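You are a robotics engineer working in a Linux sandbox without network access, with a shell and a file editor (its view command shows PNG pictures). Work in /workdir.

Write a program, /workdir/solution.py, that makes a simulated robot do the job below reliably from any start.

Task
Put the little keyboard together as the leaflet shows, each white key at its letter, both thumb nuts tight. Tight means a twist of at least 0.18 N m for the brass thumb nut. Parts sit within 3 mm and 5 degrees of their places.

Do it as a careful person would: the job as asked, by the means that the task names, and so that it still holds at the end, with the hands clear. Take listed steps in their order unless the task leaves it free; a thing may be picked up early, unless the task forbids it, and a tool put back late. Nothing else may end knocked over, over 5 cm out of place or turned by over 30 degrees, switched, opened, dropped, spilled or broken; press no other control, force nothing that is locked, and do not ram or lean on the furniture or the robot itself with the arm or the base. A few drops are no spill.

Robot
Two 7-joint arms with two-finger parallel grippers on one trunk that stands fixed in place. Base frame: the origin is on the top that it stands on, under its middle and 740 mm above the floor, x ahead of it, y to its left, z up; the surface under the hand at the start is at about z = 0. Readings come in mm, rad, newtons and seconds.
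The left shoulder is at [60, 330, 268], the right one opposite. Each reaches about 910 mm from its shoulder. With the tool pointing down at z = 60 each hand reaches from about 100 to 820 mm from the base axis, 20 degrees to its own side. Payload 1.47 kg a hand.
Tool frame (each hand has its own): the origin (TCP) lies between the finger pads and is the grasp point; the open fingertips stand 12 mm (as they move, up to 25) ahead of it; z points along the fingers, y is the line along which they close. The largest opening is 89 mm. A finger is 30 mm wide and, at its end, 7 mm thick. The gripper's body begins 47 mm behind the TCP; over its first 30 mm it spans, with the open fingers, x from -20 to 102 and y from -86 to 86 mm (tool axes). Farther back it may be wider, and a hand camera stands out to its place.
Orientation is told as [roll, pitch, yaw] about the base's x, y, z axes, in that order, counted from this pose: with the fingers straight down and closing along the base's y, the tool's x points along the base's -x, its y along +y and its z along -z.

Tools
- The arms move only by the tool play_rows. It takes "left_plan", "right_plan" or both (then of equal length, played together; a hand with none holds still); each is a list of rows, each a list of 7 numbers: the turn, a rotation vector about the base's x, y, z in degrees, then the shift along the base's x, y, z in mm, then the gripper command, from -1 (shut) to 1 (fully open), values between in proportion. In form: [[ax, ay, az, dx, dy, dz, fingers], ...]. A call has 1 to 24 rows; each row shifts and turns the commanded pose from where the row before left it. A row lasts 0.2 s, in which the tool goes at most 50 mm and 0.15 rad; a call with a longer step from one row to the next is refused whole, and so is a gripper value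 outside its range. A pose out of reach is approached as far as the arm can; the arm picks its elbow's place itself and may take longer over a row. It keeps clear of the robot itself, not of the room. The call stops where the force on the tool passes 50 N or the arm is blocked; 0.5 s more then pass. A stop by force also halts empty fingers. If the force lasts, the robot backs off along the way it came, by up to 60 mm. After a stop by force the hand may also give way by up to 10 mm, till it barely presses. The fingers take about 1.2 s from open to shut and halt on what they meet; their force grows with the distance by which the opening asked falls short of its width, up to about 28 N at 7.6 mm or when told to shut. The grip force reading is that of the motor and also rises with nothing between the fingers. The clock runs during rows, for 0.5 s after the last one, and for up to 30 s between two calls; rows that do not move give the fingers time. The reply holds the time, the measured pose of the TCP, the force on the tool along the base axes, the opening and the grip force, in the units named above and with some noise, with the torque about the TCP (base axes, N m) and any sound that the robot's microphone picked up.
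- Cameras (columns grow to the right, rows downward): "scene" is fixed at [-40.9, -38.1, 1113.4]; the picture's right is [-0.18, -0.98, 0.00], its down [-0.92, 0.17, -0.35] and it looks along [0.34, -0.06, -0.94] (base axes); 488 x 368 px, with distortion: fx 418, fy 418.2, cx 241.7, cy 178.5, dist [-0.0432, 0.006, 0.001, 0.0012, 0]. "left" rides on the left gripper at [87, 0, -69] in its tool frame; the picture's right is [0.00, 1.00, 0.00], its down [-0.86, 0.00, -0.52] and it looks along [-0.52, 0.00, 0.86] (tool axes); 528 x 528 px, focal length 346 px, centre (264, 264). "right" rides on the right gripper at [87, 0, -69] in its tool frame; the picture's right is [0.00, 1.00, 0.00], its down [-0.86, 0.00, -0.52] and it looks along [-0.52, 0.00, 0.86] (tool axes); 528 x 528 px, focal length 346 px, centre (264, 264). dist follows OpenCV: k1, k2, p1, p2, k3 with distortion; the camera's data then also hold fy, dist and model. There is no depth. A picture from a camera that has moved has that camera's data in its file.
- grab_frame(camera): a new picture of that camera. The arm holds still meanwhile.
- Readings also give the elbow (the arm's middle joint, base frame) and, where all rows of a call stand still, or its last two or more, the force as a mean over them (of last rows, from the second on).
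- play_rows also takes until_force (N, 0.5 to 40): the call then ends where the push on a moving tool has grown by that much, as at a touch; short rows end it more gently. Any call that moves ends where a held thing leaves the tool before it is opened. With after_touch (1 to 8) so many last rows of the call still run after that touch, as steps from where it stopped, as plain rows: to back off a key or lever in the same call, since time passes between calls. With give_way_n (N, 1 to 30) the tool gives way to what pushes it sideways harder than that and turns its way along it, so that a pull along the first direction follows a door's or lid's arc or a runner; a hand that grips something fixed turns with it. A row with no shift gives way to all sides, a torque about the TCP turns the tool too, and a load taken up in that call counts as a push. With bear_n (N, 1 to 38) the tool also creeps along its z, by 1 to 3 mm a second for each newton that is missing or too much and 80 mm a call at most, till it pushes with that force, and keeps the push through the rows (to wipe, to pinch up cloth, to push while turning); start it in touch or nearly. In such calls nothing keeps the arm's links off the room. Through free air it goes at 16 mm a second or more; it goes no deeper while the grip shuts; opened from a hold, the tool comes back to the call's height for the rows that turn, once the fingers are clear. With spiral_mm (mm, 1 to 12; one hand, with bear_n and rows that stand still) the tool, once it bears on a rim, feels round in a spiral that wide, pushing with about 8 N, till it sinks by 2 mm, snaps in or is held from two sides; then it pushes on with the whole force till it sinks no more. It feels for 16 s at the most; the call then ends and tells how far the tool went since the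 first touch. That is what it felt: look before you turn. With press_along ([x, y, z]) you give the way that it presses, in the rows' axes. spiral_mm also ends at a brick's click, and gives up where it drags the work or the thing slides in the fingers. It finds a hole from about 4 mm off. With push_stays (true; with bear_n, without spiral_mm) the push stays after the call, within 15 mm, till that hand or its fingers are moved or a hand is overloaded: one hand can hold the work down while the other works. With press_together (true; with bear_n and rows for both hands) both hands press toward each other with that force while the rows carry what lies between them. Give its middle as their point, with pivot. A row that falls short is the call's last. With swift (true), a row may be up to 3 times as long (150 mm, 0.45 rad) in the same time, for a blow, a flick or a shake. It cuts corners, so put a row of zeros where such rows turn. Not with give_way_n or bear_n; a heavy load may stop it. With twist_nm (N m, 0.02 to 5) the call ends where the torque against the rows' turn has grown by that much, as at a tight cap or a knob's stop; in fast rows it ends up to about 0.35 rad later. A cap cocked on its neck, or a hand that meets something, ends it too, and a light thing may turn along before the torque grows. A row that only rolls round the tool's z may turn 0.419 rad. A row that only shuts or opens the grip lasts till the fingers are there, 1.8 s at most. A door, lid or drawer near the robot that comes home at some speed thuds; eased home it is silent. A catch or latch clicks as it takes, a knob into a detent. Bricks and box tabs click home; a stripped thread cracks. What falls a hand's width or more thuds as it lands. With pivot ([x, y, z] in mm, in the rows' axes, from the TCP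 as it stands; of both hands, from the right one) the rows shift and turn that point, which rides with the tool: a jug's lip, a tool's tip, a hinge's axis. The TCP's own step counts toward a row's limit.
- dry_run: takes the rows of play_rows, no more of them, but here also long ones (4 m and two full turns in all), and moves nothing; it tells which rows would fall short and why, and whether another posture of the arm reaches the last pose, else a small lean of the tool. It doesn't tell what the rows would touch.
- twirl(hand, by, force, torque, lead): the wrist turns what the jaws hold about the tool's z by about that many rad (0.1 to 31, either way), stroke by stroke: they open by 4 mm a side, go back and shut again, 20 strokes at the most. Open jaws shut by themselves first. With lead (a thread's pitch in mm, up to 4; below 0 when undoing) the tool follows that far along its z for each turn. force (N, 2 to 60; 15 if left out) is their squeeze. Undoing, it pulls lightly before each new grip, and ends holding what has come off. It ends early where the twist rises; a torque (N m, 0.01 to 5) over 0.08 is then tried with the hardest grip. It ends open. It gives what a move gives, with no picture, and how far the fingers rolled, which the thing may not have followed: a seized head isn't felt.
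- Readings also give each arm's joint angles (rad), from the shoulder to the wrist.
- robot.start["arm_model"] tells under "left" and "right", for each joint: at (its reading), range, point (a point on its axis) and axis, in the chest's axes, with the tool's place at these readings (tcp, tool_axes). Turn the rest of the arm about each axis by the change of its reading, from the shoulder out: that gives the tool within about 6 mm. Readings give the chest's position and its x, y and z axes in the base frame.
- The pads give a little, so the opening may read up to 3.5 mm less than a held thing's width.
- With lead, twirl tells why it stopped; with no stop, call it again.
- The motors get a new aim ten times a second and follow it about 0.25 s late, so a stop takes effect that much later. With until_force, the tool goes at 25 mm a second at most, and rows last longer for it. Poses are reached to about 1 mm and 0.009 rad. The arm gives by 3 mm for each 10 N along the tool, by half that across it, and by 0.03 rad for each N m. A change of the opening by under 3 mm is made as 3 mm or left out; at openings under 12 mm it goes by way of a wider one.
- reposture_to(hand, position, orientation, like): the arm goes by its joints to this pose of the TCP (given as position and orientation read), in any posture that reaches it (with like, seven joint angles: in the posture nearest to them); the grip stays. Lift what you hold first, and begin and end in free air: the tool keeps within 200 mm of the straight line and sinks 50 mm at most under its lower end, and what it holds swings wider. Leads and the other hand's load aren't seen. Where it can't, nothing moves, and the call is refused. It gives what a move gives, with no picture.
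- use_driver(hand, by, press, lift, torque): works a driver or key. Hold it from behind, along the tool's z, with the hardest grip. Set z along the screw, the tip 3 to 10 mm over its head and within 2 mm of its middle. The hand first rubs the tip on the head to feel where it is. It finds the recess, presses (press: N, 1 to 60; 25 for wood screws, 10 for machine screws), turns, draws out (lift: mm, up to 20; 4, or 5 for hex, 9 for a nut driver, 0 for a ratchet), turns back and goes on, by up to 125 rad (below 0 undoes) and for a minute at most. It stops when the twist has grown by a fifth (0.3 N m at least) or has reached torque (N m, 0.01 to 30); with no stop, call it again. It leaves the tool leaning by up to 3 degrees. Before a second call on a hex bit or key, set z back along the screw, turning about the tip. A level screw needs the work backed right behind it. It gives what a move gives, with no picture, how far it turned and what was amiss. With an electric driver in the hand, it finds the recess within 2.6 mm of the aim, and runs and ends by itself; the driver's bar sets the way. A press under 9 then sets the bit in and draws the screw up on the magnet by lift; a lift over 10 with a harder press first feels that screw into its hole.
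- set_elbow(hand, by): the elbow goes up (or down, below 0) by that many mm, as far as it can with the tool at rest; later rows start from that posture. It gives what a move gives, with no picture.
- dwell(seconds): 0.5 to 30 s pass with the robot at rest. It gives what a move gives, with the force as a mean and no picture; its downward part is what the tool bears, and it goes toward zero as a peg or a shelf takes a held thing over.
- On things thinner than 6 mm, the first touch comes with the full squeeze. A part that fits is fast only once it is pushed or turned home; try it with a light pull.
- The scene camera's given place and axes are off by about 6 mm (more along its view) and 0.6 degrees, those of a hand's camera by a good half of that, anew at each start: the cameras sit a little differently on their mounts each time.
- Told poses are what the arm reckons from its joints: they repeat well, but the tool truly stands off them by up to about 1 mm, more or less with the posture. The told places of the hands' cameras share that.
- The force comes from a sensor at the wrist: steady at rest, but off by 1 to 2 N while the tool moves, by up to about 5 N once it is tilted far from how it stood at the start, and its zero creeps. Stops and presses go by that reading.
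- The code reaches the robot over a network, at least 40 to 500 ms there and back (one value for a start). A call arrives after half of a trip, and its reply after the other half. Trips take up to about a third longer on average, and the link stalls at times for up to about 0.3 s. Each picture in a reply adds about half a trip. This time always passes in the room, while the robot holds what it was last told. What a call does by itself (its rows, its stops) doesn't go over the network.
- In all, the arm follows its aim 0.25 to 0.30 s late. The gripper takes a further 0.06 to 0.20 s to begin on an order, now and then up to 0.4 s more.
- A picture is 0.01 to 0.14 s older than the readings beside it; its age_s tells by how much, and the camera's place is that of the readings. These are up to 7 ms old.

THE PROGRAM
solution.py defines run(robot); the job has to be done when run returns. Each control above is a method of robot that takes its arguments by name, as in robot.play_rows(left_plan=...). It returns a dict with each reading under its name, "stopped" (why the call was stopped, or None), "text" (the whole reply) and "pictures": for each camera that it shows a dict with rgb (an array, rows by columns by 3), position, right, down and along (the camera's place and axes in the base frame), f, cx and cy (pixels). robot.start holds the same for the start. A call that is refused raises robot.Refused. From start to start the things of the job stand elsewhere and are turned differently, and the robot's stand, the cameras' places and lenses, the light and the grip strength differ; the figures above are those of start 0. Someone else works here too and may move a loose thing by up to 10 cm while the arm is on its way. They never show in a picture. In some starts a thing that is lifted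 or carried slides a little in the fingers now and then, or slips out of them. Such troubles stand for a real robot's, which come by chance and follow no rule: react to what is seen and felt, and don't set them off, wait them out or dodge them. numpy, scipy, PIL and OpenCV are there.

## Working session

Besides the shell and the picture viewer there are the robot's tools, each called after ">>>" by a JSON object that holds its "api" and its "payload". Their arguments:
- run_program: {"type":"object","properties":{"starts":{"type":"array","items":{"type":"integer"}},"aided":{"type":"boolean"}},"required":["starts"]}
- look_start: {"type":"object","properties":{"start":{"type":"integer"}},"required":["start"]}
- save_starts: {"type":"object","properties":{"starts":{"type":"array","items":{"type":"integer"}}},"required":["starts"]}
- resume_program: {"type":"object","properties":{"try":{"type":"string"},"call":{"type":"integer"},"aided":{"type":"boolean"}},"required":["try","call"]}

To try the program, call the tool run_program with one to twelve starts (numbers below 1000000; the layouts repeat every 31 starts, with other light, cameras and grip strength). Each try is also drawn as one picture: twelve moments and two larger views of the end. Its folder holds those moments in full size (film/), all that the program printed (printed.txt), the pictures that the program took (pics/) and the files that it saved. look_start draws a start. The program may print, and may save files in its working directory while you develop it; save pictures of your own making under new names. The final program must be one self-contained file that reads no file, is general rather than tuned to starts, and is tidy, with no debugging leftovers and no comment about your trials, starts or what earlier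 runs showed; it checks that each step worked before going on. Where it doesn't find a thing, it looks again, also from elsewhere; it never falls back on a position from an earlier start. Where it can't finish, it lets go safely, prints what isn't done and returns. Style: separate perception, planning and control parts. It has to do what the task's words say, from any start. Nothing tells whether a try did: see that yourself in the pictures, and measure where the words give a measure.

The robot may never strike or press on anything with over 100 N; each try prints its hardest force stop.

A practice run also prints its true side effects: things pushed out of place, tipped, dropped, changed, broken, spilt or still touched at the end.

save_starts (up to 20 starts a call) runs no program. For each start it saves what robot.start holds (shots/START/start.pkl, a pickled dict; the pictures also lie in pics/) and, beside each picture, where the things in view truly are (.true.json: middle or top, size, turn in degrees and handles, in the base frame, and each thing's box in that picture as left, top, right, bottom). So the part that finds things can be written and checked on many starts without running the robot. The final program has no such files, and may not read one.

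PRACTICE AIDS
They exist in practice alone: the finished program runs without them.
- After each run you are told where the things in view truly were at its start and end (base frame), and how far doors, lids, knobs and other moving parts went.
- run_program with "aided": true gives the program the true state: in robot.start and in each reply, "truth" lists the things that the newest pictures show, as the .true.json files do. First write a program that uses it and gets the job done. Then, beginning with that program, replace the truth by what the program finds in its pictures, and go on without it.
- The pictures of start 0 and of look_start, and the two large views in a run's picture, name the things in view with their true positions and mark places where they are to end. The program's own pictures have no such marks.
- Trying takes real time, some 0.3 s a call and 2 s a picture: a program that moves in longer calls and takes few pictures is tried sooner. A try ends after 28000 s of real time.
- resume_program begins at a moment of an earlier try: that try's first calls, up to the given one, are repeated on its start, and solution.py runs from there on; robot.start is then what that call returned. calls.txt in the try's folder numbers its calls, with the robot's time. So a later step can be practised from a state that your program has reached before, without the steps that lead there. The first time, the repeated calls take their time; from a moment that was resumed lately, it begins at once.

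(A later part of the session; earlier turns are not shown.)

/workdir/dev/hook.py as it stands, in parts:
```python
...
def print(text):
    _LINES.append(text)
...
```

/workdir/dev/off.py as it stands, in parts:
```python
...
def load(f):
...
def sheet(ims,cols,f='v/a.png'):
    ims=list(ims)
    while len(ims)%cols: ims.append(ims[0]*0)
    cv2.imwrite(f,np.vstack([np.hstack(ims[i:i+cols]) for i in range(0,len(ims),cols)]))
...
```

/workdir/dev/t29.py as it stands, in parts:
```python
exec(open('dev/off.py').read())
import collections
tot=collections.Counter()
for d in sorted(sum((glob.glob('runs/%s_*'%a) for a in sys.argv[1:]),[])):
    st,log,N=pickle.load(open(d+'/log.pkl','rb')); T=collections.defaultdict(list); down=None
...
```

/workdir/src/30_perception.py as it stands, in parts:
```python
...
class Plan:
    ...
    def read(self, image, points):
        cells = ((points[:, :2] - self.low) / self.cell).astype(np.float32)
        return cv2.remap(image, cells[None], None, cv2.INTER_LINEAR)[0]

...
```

View /workdir/runs/022_start261/film.png

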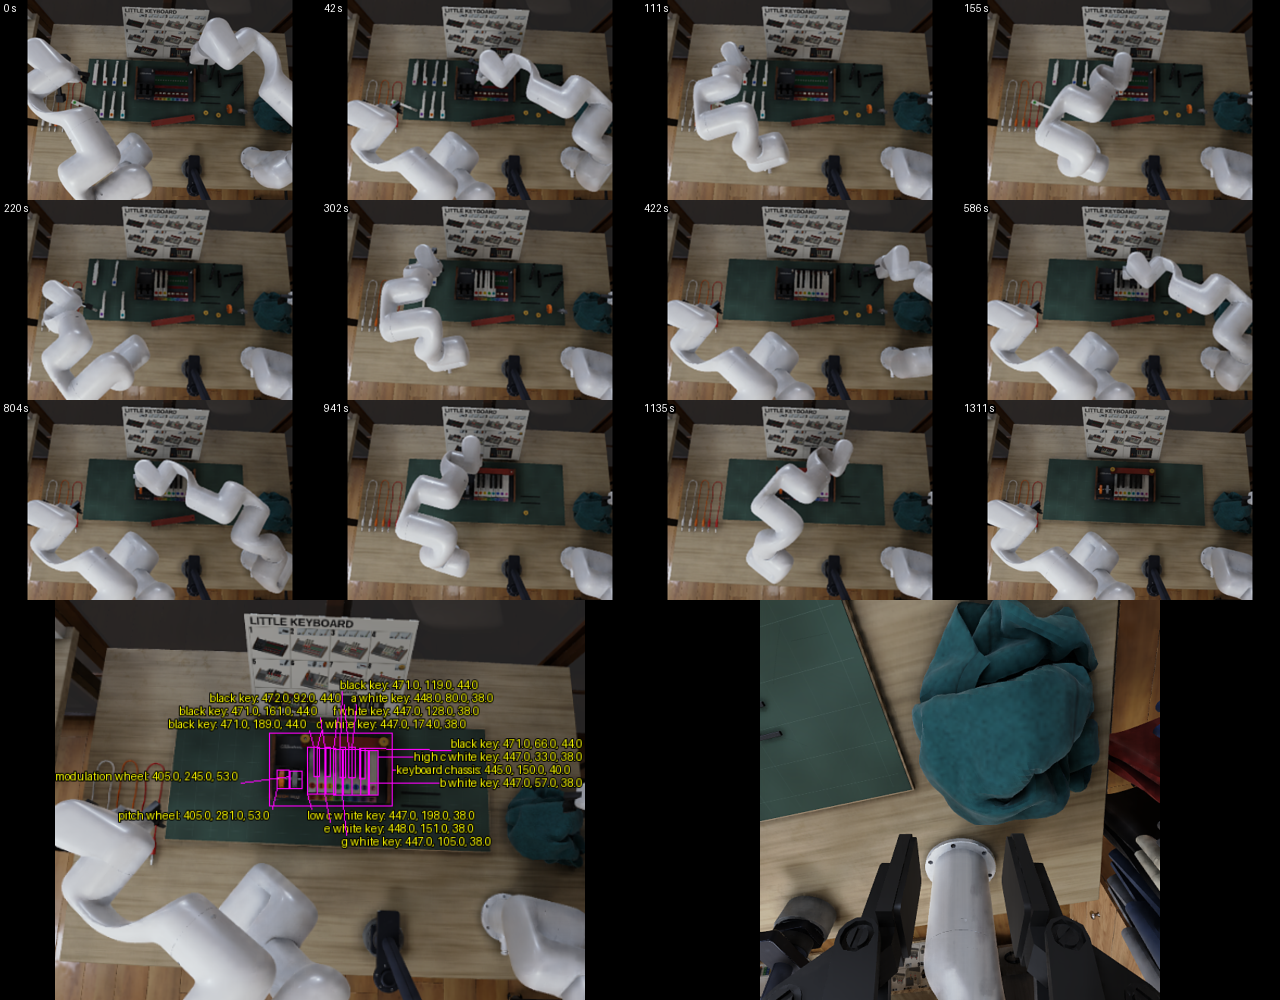

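```bash
cd /workdir; cat > dev/verify.py <<'E'
exec(open('dev/off.py').read())
import json
ims=[]
for d in sorted(glob.glob('runs/%s_*'%sys.argv[1])):
    L=[l.split() for l in open(d+'/calls.txt') if l[0].isdigit()]
    print(d[-3:],'twirl s',[round(float(l[1])-float(L[i-1][1])) for i,l in enumerate(L) if l[3]=='twirl'])
    f=sorted(glob.glob(d+'/pics/*.png'),key=lambda f:int(f.split('/')[-1].split('_')[0]))[-2]
    im=cv2.imread(f); im=(255*(im/255.)**.75).astype(np.uint8)[100:420,110:528].copy()
    cv2.putText(im,d[-3:],(5,20),0,.7,(0,255,255),2); ims.append(im)
sheet(ims,4)
E
python3 dev/verify.py 022; grep -h "twirl" runs/013_start190/notes.txt | head -4 | cut -c1-200; python3 - <<'E'
import pickle
st,log,N=pickle.load(open('/workdir/runs/013_start190/log.pkl','rb'))
print([r['stopped'] for c,a,r in log if c=='twirl'][:3])
E
```

```text
252 twirl s [64, 62, 25, 64, 62, 34]
256 twirl s [64, 62, 51, 65, 62, 25]
261 twirl s [66, 62, 25, 64, 62, 26]
262 twirl s [64, 62, 34, 64, 62, 35]
266 twirl s [64, 62, 34, 65, 62, 34]
268 twirl s [65, 62, 34, 64, 62, 35]
270 twirl s [65, 62, 34, 65, 63, 34]
272 twirl s [64, 62, 26, 64, 62, 34]
274 twirl s [64, 62, 25, 65, 62, 34]
275 twirl s [64, 62, 34, 66, 62, 34]
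277 twirl s [64, 62, 35, 64, 62, 35]
278 twirl s [65, 62, 34, 65, 62, 35]
  #548 p154 twirl None 38.50 [514.5, 223.0, 91.1] yaw -170.5 tilt 179.3
  #549 p154 twirl None 38.50 [515.1, 223.5, 88.8] yaw -170.6 tilt 178.8
  #550 p154 twirl the twist at the wrist rose to the torque asked for 38.50 [514.7, 223.3, 88.0] yaw -11.0 tilt 178.7
  #578 p161 twirl None 38.50 [514.4, 8.6, 90.4] yaw -150.5 tilt 179.2
[None, None, 'the twist at the wrist rose to the torque asked for']
```

View /workdir/v/a.png

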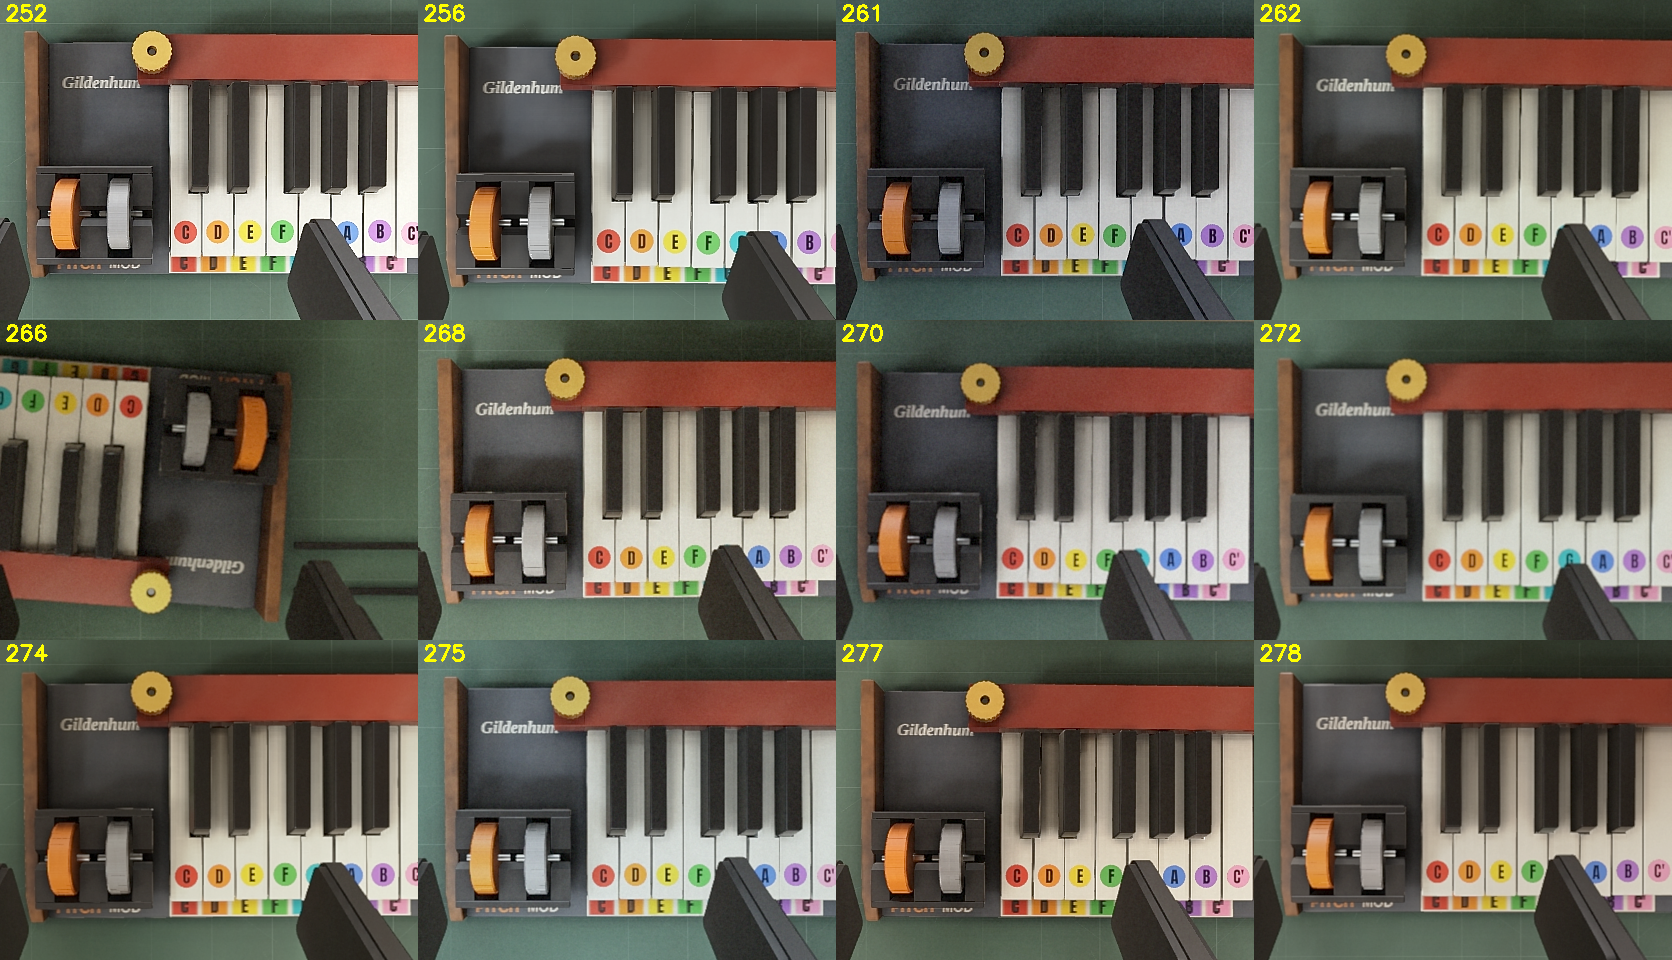

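```bash
cd /workdir; sed 's/\[-2\]$/[-1]/; s/\[100:420,110:528\]/[110:410,30:440]/' dev/verify.py > /tmp/v2.py; python3 /tmp/v2.py 022 >/dev/null; python3 -c "
import cv2; im=cv2.imread('v/a.png'); cv2.imwrite('v/b.png',cv2.resize(im,None,fx=.7,fy=.7,interpolation=cv2.INTER_AREA))"
cmp solution.py dev/final_022.py
cat > solution.py <<'E'
import numpy as np
def run(robot):
    s = robot.start
    h = min(("left", "right"), key=lambda n: s[n + "_position"][2])
    def truth():
        r = robot.grab_frame(camera=h)
        print([(t["name"], t.get("centre"), t.get("yaw"), t.get("tilt")) for t in r.get("truth", []) if "nut" in t["name"] or "cover" in t["name"]])
    print(s["stopped"]); truth()
    r = robot.play_rows(**{h + "_plan": [[0] * 6 + [-1]] * 4})
    print("shut", r[h + "_opening"], r[h + "_orientation"][2], r[h + "_torque"][2])
    for _ in range(8):
        r = robot.play_rows(**{h + "_plan": [[0, 0, -0.7, 0, 0, 0, -1]] + [[0] * 6 + [-1]] * 3})
        print(r[h + "_orientation"][2], r[h + "_torque"][2])
        if abs(r[h + "_torque"][2]) > 0.26: break
    robot.play_rows(**{h + "_plan": [[0] * 6 + [0]] * 3}); truth()
    robot.play_rows(**{h + "_plan": [[0, 0, 0, 0, 0, 30, 0]] * 3}); truth()
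E
```

```text
(no output)
```

View /workdir/v/b.png

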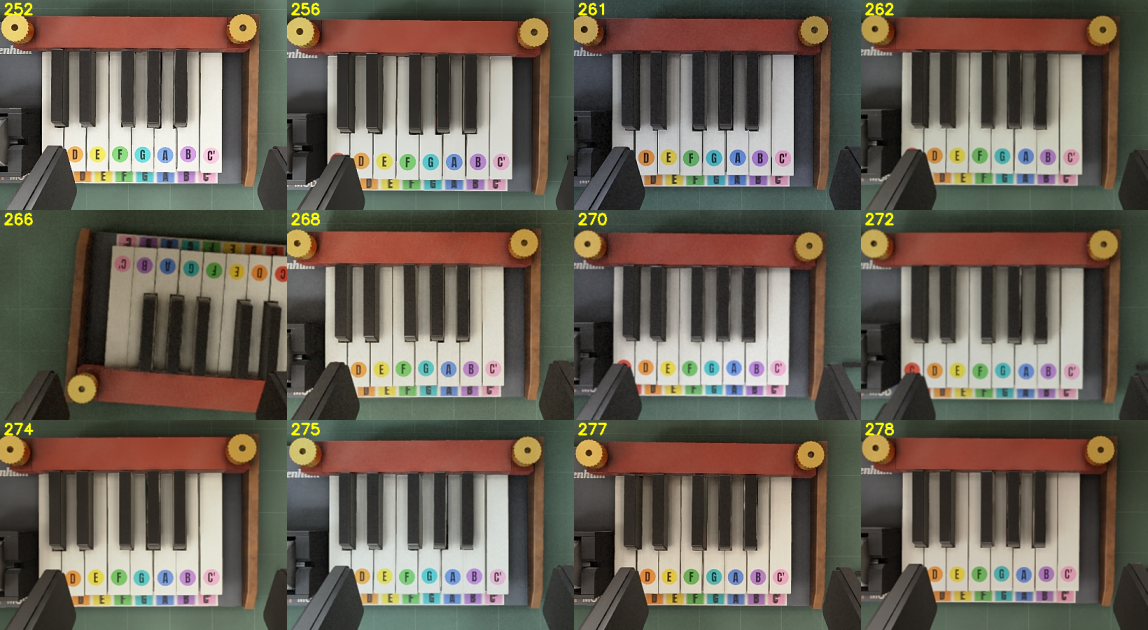

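>>> {"api": "resume_program", "payload": {"try": "022_start256", "call": 456, "aided": true}}

```text
start 256: the program ran to its end; ended at 903 s after 14 calls; force stops 0; side effects: none; picture: runs/023_start256/film.png
truly, at the start (base frame, mm): keyboard chassis middle [445.0, 50.0, 40.0], turned -90.0 degrees; low c white key middle [501.0, 389.0, 20.0], turned -88.0 degrees; d white key middle [321.0, 333.0, 20.0], turned -92.0 degrees; e white key middle [501.0, 277.0, 20.0], turned -89.0 degrees; f white key middle [254.0, 488.0, 21.0], turned -133.0 degrees; g white key middle [321.0, 277.0, 20.0], turned -88.0 degrees; a white key middle [501.0, 333.0, 20.0], turned -92.0 degrees; b white key middle [321.0, 389.0, 20.0], turned -89.0 degrees; high c white key middle [441.0, 492.0, 20.0], turned 16.0 degrees; black key middle [523.0, -170.0, 26.0], turned -85.0 degrees; black key middle [493.0, -210.0, 26.0], turned -91.0 degrees; black key middle [472.0, -265.0, 26.0], turned -87.0 degrees; black key middle [493.0, -300.0, 26.0], turned -92.0 degrees; black key middle [539.0, -376.0, 26.0], turned 21.0 degrees; pitch wheel middle [300.0, -312.0, 36.0], turned -168.0 degrees; hinge cover middle [198.0, 11.0, 17.0], turned -173.0 degrees
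truly, at the end (base frame, mm): keyboard chassis middle [446.0, 50.0, 40.0], turned -90.0 degrees; low c white key middle [449.0, 99.0, 38.0], turned -90.0 degrees; d white key middle [449.0, 75.0, 38.0], turned -90.0 degrees; e white key middle [448.0, 52.0, 38.0], turned -90.0 degrees; f white key middle [448.0, 28.0, 38.0], turned -91.0 degrees; g white key middle [448.0, 5.0, 38.0], turned -90.0 degrees; a white key middle [448.0, -19.0, 38.0], turned -90.0 degrees; b white key middle [448.0, -43.0, 38.0], turned -90.0 degrees; high c white key middle [448.0, -66.0, 38.0], turned -90.0 degrees; black key middle [473.0, 61.0, 44.0], turned -90.0 degrees; black key middle [473.0, 89.0, 44.0], turned -90.0 degrees; black key middle [472.0, -8.0, 44.0], turned -90.0 degrees; black key middle [472.0, -35.0, 44.0], turned -90.0 degrees; black key middle [472.0, 19.0, 44.0], turned -90.0 degrees; pitch wheel middle [406.0, 182.0, 53.0], turned -90.0 degrees; modulation wheel middle [407.0, 146.0, 53.0], turned 90.0 degrees
the twist at the wrist rose to the torque asked for
[]
shut 25.3 2.726 0.03
2.725 0.17
2.712 0.19
2.7 0.2
2.688 0.18
2.677 0.18
2.665 0.17
2.653 0.21
2.641 0.21
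[]
[]
```

```bash
cd /workdir
cat > solution.py <<'E'
import numpy as np
def run(robot):
    s = robot.start
    h = min(("left", "right"), key=lambda n: s[n + "_position"][2])
    print(s["text"][:420]); print(s[h + "_torque"], s[h + "_contact_force"], s[h+"_position"])
    def play(rows, **k): return robot.play_rows(**{h + "_plan": rows}, **k)
    def sweep(step, n):
        r = play([[0] * 6 + [-1]] * 4); out = [(r[h + "_grip_force"], r[h + "_contact_force"], r[h + "_torque"][2])]
        for _ in range(n):
            r = play([[0, 0, step, 0, 0, 0, -1]] + [[0] * 6 + [-1]] * 3); out.append(r[h + "_torque"][2])
        print(step, out, r[h + "_contact_force"])
        play([[0] * 6 + [-0.1]] * 2 + [[0, 0, -step, 0, 0, 0, -0.1]] * n + [[0] * 6 + [-0.1]]); robot.grab_frame(camera=h)
    play([[0] * 6 + [-0.1]] * 2); robot.grab_frame(camera=h)
    sweep(-1, 6); sweep(-4, 15); sweep(2, 20); sweep(5, 12)
E
```

```text
(no output)
```

>>> {"api": "resume_program", "payload": {"try": "022_start256", "call": 456, "aided": true}}

```text
start 256: the program ran to its end; ended at 993 s after 67 calls; force stops 0; side effects: none; picture: runs/024_start256/film.png
truly, at the start (base frame, mm): keyboard chassis middle [445.0, 50.0, 40.0], turned -90.0 degrees; low c white key middle [501.0, 389.0, 20.0], turned -88.0 degrees; d white key middle [321.0, 333.0, 20.0], turned -92.0 degrees; e white key middle [501.0, 277.0, 20.0], turned -89.0 degrees; f white key middle [254.0, 488.0, 21.0], turned -133.0 degrees; g white key middle [321.0, 277.0, 20.0], turned -88.0 degrees; a white key middle [501.0, 333.0, 20.0], turned -92.0 degrees; b white key middle [321.0, 389.0, 20.0], turned -89.0 degrees; high c white key middle [441.0, 492.0, 20.0], turned 16.0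 degrees; black key middle [523.0, -170.0, 26.0], turned -85.0 degrees; black key middle [493.0, -210.0, 26.0], turned -91.0 degrees; black key middle [472.0, -265.0, 26.0], turned -87.0 degrees; black key middle [493.0, -300.0, 26.0], turned -92.0 degrees; black key middle [539.0, -376.0, 26.0], turned 21.0 degrees; pitch wheel middle [300.0, -312.0, 36.0], turned -168.0 degrees; hinge cover middle [198.0, 11.0, 17.0], turned -173.0 degrees
truly, at the end (base frame, mm): keyboard chassis middle [447.0, 50.0, 40.0], turned -90.0 degrees; low c white key middle [450.0, 99.0, 38.0], turned -90.0 degrees; d white key middle [450.0, 76.0, 38.0], turned -90.0 degrees; e white key middle [450.0, 52.0, 38.0], turned -91.0 degrees; f white key middle [449.0, 28.0, 38.0], turned -91.0 degrees; g white key middle [449.0, 5.0, 38.0], turned -90.0 degrees; a white key middle [449.0, -19.0, 38.0], turned -90.0 degrees; b white key middle [449.0, -43.0, 38.0], turned -90.0 degrees; high c white key middle [449.0, -66.0, 38.0], turned -90.0 degrees; black key middle [474.0, 62.0, 44.0], turned -90.0 degrees; black key middle [474.0, 90.0, 44.0], turned -90.0 degrees; black key middle [474.0, -8.0, 44.0], turned -90.0 degrees; black key middle [473.0, -34.0, 44.0], turned -90.0 degrees; black key middle [473.0, 20.0, 44.0], turned -90.0 degrees; pitch wheel middle [407.0, 182.0, 53.0], turned -91.0 degrees; modulation wheel middle [408.0, 146.0, 53.0], turned 90.0 degrees
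t: 883.8
left_position: [255.4, 501.4, 280.1]
left_orientation: [0.0, 0.0, -2.426]
left_contact_force: [0.2, -0.2, -0.2]
left_mean force: [0.19, -0.25, -0.28]
left_torque: [0.02, 0.04, -0.01]
left_opening: 88.9
left_grip_force: 0.0
left_joint angles: [-0.696, -0.771, -0.017, 2.531, -0.012, 1.384, 0.009]
left_elbow: [-69.1, 224.0, 514.8]
right_position: [515.7, 122.0, 93.6]
right_orientation: [-0.019, 0.007, 2.726]
ri
[-0.06, -0.02, 0.0] [-0.1, 0.6, 0.0] [515.7, 122.0, 93.6]
-1 [(27.9, [1.6, 2.1, -0.1], 0.05), 0.2, 0.19, 0.22, 0.21, 0.25, 0.21] [1.6, 1.8, 0.1]
-4 [(28.3, [0.1, 0.4, 0.1], 0.01), 0.22, 0.22, 0.16, 0.18, 0.14, 0.08, 0.02, 0.21, 0.18, 0.17, 0.18, 0.15, 0.14, 0.09, 0.06] [2.6, 1.4, 0.4]
2 [(27.6, [2.0, 3.1, 0.0], -0.01), -0.16, -0.23, -0.16, -0.16, -0.13, -0.16, -0.19, -0.17, -0.07, -0.19, 0.01, -0.09, -0.08, 0.03, -0.03, -0.11, -0.1, -0.13, -0.2, -0.2] [1.5, -3.0, 0.0]
5 [(28.1, [1.7, 3.0, 0.0], 0.0), -0.05, -0.2, -0.06, -0.13, -0.02, -0.06, -0.03, -0.04, -0.03, -0.03, -0.02, -0.04] [1.1, -2.9, 0.6]
```

```bash
cd /workdir; ls runs/024_start256/pics/*.png; python3 - <<'E'
import cv2,glob,numpy as np
F=sorted(glob.glob('runs/024_start256/pics/*right.png'),key=lambda f:int(f.split('/')[-1].split('_')[0]))[-5:]
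ims=[cv2.resize(cv2.imread(f)[270:390,204:324],None,fx=2.6,fy=2.6,interpolation=cv2.INTER_CUBIC) for f in F]
cv2.imwrite('v/a.png',np.hstack(ims))
import pickle
for d in sorted(glob.glob('runs/01[345]_*'))[:9]:
    st,log,N=pickle.load(open(d+'/log.pkl','rb'))
    T=[r for c,a,r in log if c=='twirl' and r['stopped']]
    if T: print(d[-4:],[r['text'].split('\n')[-1][-200:] if 0 else [l for l in r['text'].split('\n') if not l.startswith(('left_','right_','chest','t:'))] for r in T][0], max(r['left_grip_force'] for c,a,r in log if not isinstance(r,str) and 'left_grip_force' in r))
E
```

```text
runs/024_start256/pics/508_right.png
runs/024_start256/pics/517_right.png
runs/024_start256/pics/535_right.png
runs/024_start256/pics/559_right.png
runs/024_start256/pics/575_right.png
t187 ['fingers rolled: 2.339', 'strokes: 3', 'stopped: the twist at the wrist rose to the torque asked for'] 28.7
t190 ['fingers rolled: 3.194', 'strokes: 4', 'stopped: the twist at the wrist rose to the torque asked for'] 28.5
t191 ['fingers rolled: 3.176', 'strokes: 4', 'stopped: the twist at the wrist rose to the torque asked for'] 28.3
t195 ['fingers rolled: 4.084', 'strokes: 4', 'stopped: the twist at the wrist rose to the torque asked for'] 28.7
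t196 ['fingers rolled: 3.194', 'strokes: 4', 'stopped: the twist at the wrist rose to the torque asked for'] 28.4
t198 ['fingers rolled: 2.339', 'strokes: 3', 'stopped: the twist at the wrist rose to the torque asked for'] 28.7
t201 ['stops so far: 1, the hardest at 50 N', 'fingers rolled: 3.438', 'strokes: 4', 'stopped: the twist at the wrist rose to the torque asked for'] 28.6
t207 ['fingers rolled: 2.339', 'strokes: 3', 'stopped: the twist at the wrist rose to the torque asked for'] 28.5
```

View /workdir/v/a.png

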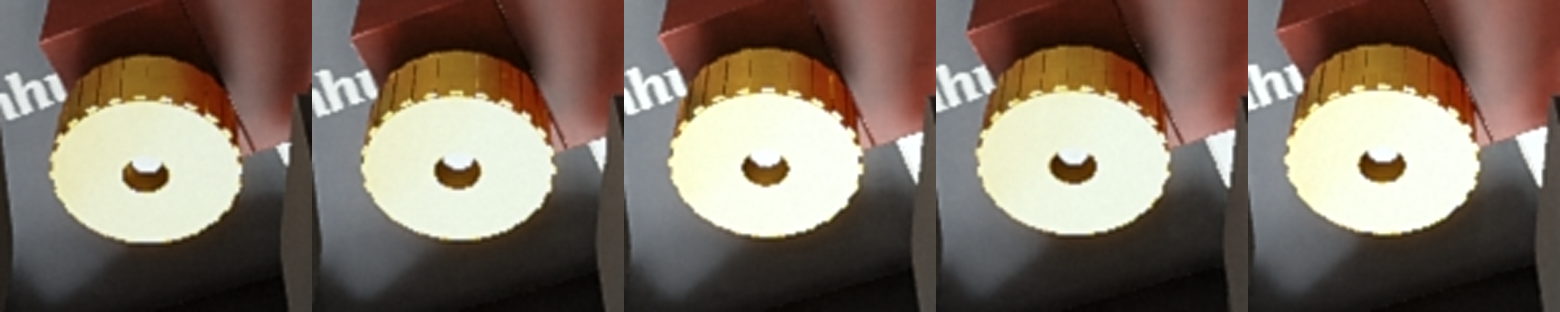

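```bash
cd /workdir; cat > dev/knurl.py <<'E'
import cv2,glob,json,sys,numpy as np
from scipy.optimize import minimize
F=sorted(glob.glob('runs/%s*/pics/*t.png'%sys.argv[1]),key=lambda f:int(f.split('/')[-1].split('_')[0]))
for f in F:
    j=json.load(open(f[:-4]+'.json')); im=cv2.imread(f).astype(np.float32); g=im[...,:2].mean(2)
    R=np.c_[j['right'],j['down'],j['along']]; e=np.array(j['position'])
    ray=R@np.array([0,(335-263.5)/j['f'],1]); c0=e+ray*(e[2]-82.5-e[2])/ray[2]
    a=np.radians(np.arange(0,360,.5))
    def ring(c,r):
        P=(c+r*np.c_[np.cos(a),np.sin(a),0*a]-e)@R; p=(263.5+j['f']*P[:,:2]/P[:,2:]).astype(np.float32)
        return cv2.remap(g,p[None],None,cv2.INTER_CUBIC)[0]
    cost=lambda c:-(ring(c,12)-ring(c,13.4)).clip(-60,60).mean()
    c=min((c0+(x,y,z) for x in range(-8,9) for y in range(-8,9) for z in (-3,0,3)),key=cost); c=minimize(cost,c,method='Powell').x
    v=ring(c,12.65)-(ring(c,11.5)+ring(c,13.8))/2; H=[(v*np.exp(-1j*k*a)).mean() for k in range(40)]; k=12+np.argmax(np.abs(H[12:]))
    print(f.split('/')[-1],c.round(1),'teeth',k,'amp %.1f'%abs(H[k]),'angle %.1f'%(np.degrees(-np.angle(H[k]))/k))
E
python3 dev/knurl.py 024
```

```text
508_right.png [520.6 121.5  75.7] teeth 25 amp 16.1 angle -5.8
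517_right.png [520.9 121.5  75.2] teeth 25 amp 16.7 angle 6.1
535_right.png [520.7 121.8  74.5] teeth 24 amp 20.4 angle 4.4
559_right.png [522.  121.7  75.6] teeth 25 amp 16.8 angle -2.6
575_right.png [521.2 122.1  74. ] teeth 24 amp 27.8 angle 4.8
```

```bash
cd /workdir; cat > dev/knurl.py <<'E'
import cv2,glob,json,sys,numpy as np
F=sorted(glob.glob('runs/%s*/pics/*t.png'%sys.argv[1]),key=lambda f:int(f.split('/')[-1].split('_')[0])); out=[]
for f in F:
    j=json.load(open(f[:-4]+'.json')); im=cv2.imread(f).astype(np.float32); g=im[...,1]
    R=np.c_[j['right'],j['down'],j['along']]; e=np.array(j['position'])
    ray=R@np.array([-3/j['f'],(334-263.5)/j['f'],1]); c=e+ray*(82.5-e[2])/ray[2]
    a=np.radians(np.arange(0,360,.5)); r=np.arange(7,17,.05)
    for _ in range(4):
        P=(c+r[:,None,None]*np.c_[np.cos(a),np.sin(a),0*a]-e)@R; p=(263.5+j['f']*P[...,:2]/P[...,2:]).astype(np.float32)
        pol=cv2.remap(g,p,None,cv2.INTER_CUBIC); top=np.median(pol[:20])
        rad=r[(pol<.8*top).argmax(0)]; h=2*(rad*np.exp(1j*a)).mean(); c=c+(h.real,h.imag,0)
    H=[(rad*np.exp(1j*k*a)).mean() for k in range(40)]; k=12+np.argmax(np.abs(H[12:])); out.append(pol[50:150])
    print(f.split('/')[-1],c.round(1),'r %.1f teeth'%rad.mean(),k,'amp %.2f'%abs(H[24]),'angle %.1f'%(np.degrees(np.angle(H[24]))/24))
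cv2.imwrite('v/a.png',np.vstack(out))
E
python3 dev/knurl.py 024
```

```text
508_right.png [526.6 118.7  82.5] r 11.3 teeth 24 amp 0.08 angle -5.4
517_right.png [527.2 118.6  82.5] r 11.3 teeth 24 amp 0.09 angle 7.1
535_right.png [527.3 118.6  82.5] r 11.4 teeth 24 amp 0.10 angle 4.2
559_right.png [528.  118.8  82.5] r 11.4 teeth 24 amp 0.10 angle -1.7
575_right.png [527.9 118.8  82.5] r 11.4 teeth 24 amp 0.10 angle 4.6[ WARN:0@0.189] global loadsave.cpp:1063 imwrite_ Unsupported depth image for selected encoder is fallbacked to CV_8U.
```

```bash
cd /workdir; cat > solution.py <<'E'
import numpy as np
def run(robot):
    s = robot.start
    h = min(("left", "right"), key=lambda n: s[n + "_position"][2]); y0 = s[h + "_orientation"][2]
    def play(rows, **k): return robot.play_rows(**{h + "_plan": rows}, **k)
    def test(T, step, calls=1):
        play([[0] * 6 + [-1]] * 2)
        for _ in range(calls):
            r = play([[0, 0, step, 0, 0, 0, -1]] * 24, twist_nm=T)
            if r["stopped"]: break
        d = np.degrees((r[h + "_orientation"][2] - y0 + np.pi) % (2 * np.pi) - np.pi)
        print(T, step, "stop" if r["stopped"] else "-", "%.1f" % d, r[h + "_torque"][2], r.get("sound") or "", end="; ")
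        n = int(abs(d) / 20) + 1
        play([[0] * 6 + [-0.1]] * 2 + [[0, 0, -d / n, 0, 0, 0, -0.1]] * n + [[0] * 6 + [-0.1]]); robot.grab_frame(camera=h)
    play([[0] * 6 + [-0.1]] * 2); robot.grab_frame(camera=h)
    for T in (.14, .18, .22, .26, .3, .35): test(T, -.2)
    for _ in range(10): test(1, .25)
    for T in (.06, .1, .14, .18, .22, .26, .3, .35): test(T, -.25, 2)
E
```

```text
(no output)
```

>>> {"api": "resume_program", "payload": {"try": "022_start256", "call": 456, "aided": true}}

```text
start 256: the program ran to its end; ended at 1098 s after 100 calls; force stops 0; side effects: none; picture: runs/025_start256/film.png
truly, at the start (base frame, mm): keyboard chassis middle [445.0, 50.0, 40.0], turned -90.0 degrees; low c white key middle [501.0, 389.0, 20.0], turned -88.0 degrees; d white key middle [321.0, 333.0, 20.0], turned -92.0 degrees; e white key middle [501.0, 277.0, 20.0], turned -89.0 degrees; f white key middle [254.0, 488.0, 21.0], turned -133.0 degrees; g white key middle [321.0, 277.0, 20.0], turned -88.0 degrees; a white key middle [501.0, 333.0, 20.0], turned -92.0 degrees; b white key middle [321.0, 389.0, 20.0], turned -89.0 degrees; high c white key middle [441.0, 492.0, 20.0], turned 16.0 degrees; black key middle [523.0, -170.0, 26.0], turned -85.0 degrees; black key middle [493.0, -210.0, 26.0], turned -91.0 degrees; black key middle [472.0, -265.0, 26.0], turned -87.0 degrees; black key middle [493.0, -300.0, 26.0], turned -92.0 degrees; black key middle [539.0, -376.0, 26.0], turned 21.0 degrees; pitch wheel middle [300.0, -312.0, 36.0], turned -168.0 degrees; hinge cover middle [198.0, 11.0, 17.0], turned -173.0 degrees
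truly, at the end (base frame, mm): keyboard chassis middle [449.0, 51.0, 40.0], turned -91.0 degrees; low c white key middle [452.0, 100.0, 38.0], turned -91.0 degrees; d white key middle [452.0, 76.0, 38.0], turned -91.0 degrees; e white key middle [452.0, 52.0, 38.0], turned -91.0 degrees; f white key middle [451.0, 29.0, 38.0], turned -91.0 degrees; g white key middle [451.0, 6.0, 38.0], turned -91.0 degrees; a white key middle [450.0, -18.0, 38.0], turned -91.0 degrees; b white key middle [450.0, -42.0, 38.0], turned -91.0 degrees; high c white key middle [450.0, -65.0, 38.0], turned -90.0 degrees; black key middle [476.0, 62.0, 44.0], turned -90.0 degrees; black key middle [476.0, 90.0, 44.0], turned -91.0 degrees; black key middle [475.0, -7.0, 44.0], turned -91.0 degrees; black key middle [475.0, -34.0, 44.0], turned -91.0 degrees; black key middle [475.0, 20.0, 44.0], turned -91.0 degrees; pitch wheel middle [410.0, 183.0, 53.0], turned -91.0 degrees; modulation wheel middle [411.0, 147.0, 53.0], turned 89.0 degrees
0.14 -0.2 stop 0.0 0.02 ; 0.18 -0.2 stop 0.0 0.0 ; 0.22 -0.2 stop -0.5 -0.07 ; 0.26 -0.2 stop -0.5 -0.07 ; 0.3 -0.2 stop -2.5 -0.03 ; 0.35 -0.2 - -4.2 0.23 ; 1 0.25 - 4.8 -0.22 ; 1 0.25 - 6.2 -0.3 ; 1 0.25 - 5.9 -0.21 ; 1 0.25 - 6.0 -0.16 ; 1 0.25 - 6.2 -0.2 ; 1 0.25 - 5.7 -0.18 ; 1 0.25 - 6.1 -0.16 ; 1 0.25 - 6.3 -0.14 ; 1 0.25 - 5.7 -0.07 ; 1 0.25 - 6.1 -0.11 ; 0.06 -0.25 stop -0.1 -0.02 ; 0.1 -0.25 stop -0.1 -0.02 ; 0.14 -0.25 stop -0.1 0.0 ; 0.18 -0.25 stop -0.6 -0.09 ; 0.22 -0.25 stop -0.4 -0.08 ; 0.26 -0.25 stop -0.3 -0.06 ; 0.3 -0.25 - -11.3 0.19 ; 0.35 -0.25 - -12.0 0.19 ;
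```

```bash
cd /workdir; python3 dev/knurl.py 025 2>/dev/null | awk '{printf "%s ", $NF}'; cp dev/final_022.py solution.py
```

```text
-5.4 -5.4 -5.4 -6.0 -6.2 -7.4 5.6 -7.3 -5.1 -4.0 -3.0 -2.3 -1.5 -0.9 -0.3 0.2 0.6 0.4 0.4 0.1 0.1 -0.4 -0.5 -3.9 7.0 
```

```bash
cd /workdir; cmp solution.py dev/final_022.py && echo same; ls src dev; wc -l solution.py; grep -n "def screw" -A48 src/*.py | head -120; grep -n "def tighten" -A50 src/*.py | head -90
```

```text
same
dev:
build.sh
build_drop.sh
cal0.pkl
cal2.pkl
ch.pkl
drop.py
e1.py
e2.py
e3.py
e4.py
e5.py
e6.py
ed.py
final_016.py
final_022.py
fing.py
fit0.py
fitch.py
fitparts.py
geo.py
hand.pkl
hook.py
kin0.py
knurl.py
let.pkl
lib0.py
loop.py
loop2.py
loop3.py
m1.py
off.py
show.py
sift_cal.py
src_016
src_020
stat.py
t1.py
t10.py
t11.py
t12.py
t13.py
t14.py
t15.py
t16.py
t17.py
t18.py
t19.py
t2.py
t20.py
t21.py
t21b.py
t22.py
t23.py
t24.py
t25.py
t26.py
t27.py
t28.py
t29.py
t3.py
t30.py
t4.py
t5.py
t6.py
t7.py
t8.py
t9.py
t_all.py
t_cal.py
t_cal2.py
t_find.py
t_hand.py
t_hand2.py
t_hand3.py
t_let.py
t_mc.py
t_np.py
t_ph.py
t_plan.py
t_rel.py
tab.py
tab2.py
verify.py

src:
10_geometry.py
20_kit.py
30_perception.py
40_kinematics.py
50_planning.py
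60_control.py
70_job.py
2164 solution.py
src/60_control.py:158:    def screw(self, torque, lead):
src/60_control.py-159-        """Turns what is between the fingers on; tells whether the twist rose to the torque."""
src/60_control.py-160-        self.hold, stopped = None, None
src/60_control.py-161-        for _ in range(5):
src/60_control.py-162-            stopped = self.link.call("twirl", hand=self.name, by=31, force=15, torque=torque, lead=lead)["stopped"]
src/60_control.py-163-            note("twirl", stopped, self.opening, self.tool)  #DEV
src/60_control.py-164-            if stopped:
src/60_control.py-165-                break
src/60_control.py-166-        self.aim, self.aim_weight, self.asked_opening = self.tool, 1, self.opening
src/60_control.py-167-        return "torque" in (stopped or "")
src/70_job.py:287:    def tighten(self, arm, nut, local):
src/70_job.py-288-        """Centres the open hand on a nut that sits on its stud, and turns it tight."""
src/70_job.py-289-        height = np.clip(local[2, 3] - NUT_SEAT, 0, NUT_THREAD)
src/70_job.py-290-        target = (pose(apply(self.bench.chassis @ nut.seat, Z * height)) @ turn(Z * heading(arm.aim[:3, 0]))
src/70_job.py-291-                  @ nut.grips[0].tool)
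src/70_job.py-292-        arm.set_opening(2 * NUT_RADIUS + 10)
src/70_job.py-293-        if np.linalg.norm(difference(target, arm.aim)[:3]) > 20:
src/70_job.py-294-            self.travel(arm, lifted(target))
src/70_job.py-295-        if arm.feel(target) > 3 or not arm.screw(NUT_TORQUE, NUT_LEAD):
src/70_job.py-296-            raise Setback("it did not get tight")
src/70_job.py-297-        nut.needs_turning = False
src/70_job.py-298-
src/70_job.py-299-    def confirm(self, arm, part):
src/70_job.py-300-        """Takes the hand off a part and looks whether it sits."""
src/70_job.py-301-        arm.move(shift(z=15) @ arm.aim, stride=8)
src/70_job.py-302-        self.rise(arm)
src/70_job.py-303-        arm.set_opening(FULL_OPENING)
src/70_job.py-304-        view = arm.look()
src/70_job.py-305-        if self.chassis_stayed(arm, [view], [(part.shape, part.last_seen)]):
src/70_job.py-306-            self.bench.set_seated(part, self.bench.sits(part, [view]))
src/70_job.py-307-        part.last_seen = self.bench.chassis @ part.seat
src/70_job.py-308-
src/70_job.py-309-    def recover(self):
src/70_job.py-310-        """Gets both hands empty and clear after a setback."""
src/70_job.py-311-        for arm in self.arms.values():
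src/70_job.py-312-            if arm.hold:
src/70_job.py-313-                arm.play([np.zeros(6)] * 3)
src/70_job.py-314-                hold = arm.hold
src/70_job.py-315-                if arm.opening < hold.width - 4.5:
src/70_job.py-316-                    hold.part.last_seen = self.bench.settled(hold.part, arm.tool @ hold.pose)
src/70_job.py-317-                    arm.hold = None
src/70_job.py-318-                else:
src/70_job.py-319-                    self.set_down(arm)
src/70_job.py-320-            self.rise(arm)
src/70_job.py-321-
src/70_job.py-322-    def advance(self, part):
src/70_job.py-323-        """Looks where a part is, and does what is to be done with it next."""
src/70_job.py-324-        views = self.find(part)
src/70_job.py-325-        local = inverse(self.bench.chassis) @ part.pose
src/70_job.py-326-        if part.needs_turning and part.fits(local, part.leeway, 0.15):
src/70_job.py-327-            self.tighten(self.arms[self.busy], part, local)
src/70_job.py-328-            self.confirm(self.arms[self.busy], part)
src/70_job.py-329-        elif part.fits(local):
src/70_job.py-330-            self.bench.set_seated(part, local)
src/70_job.py-331-        elif isinstance(part, Nut) and not part.needs_turning:
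src/70_job.py-332-            part.needs_turning = True
src/70_job.py-333-        elif self.planner.misses[part] > 3:
src/70_job.py-334-            self.drag(part)
src/70_job.py-335-        else:
src/70_job.py-336-            self.deliver(self.pick(part, views))
src/70_job.py-337-
```

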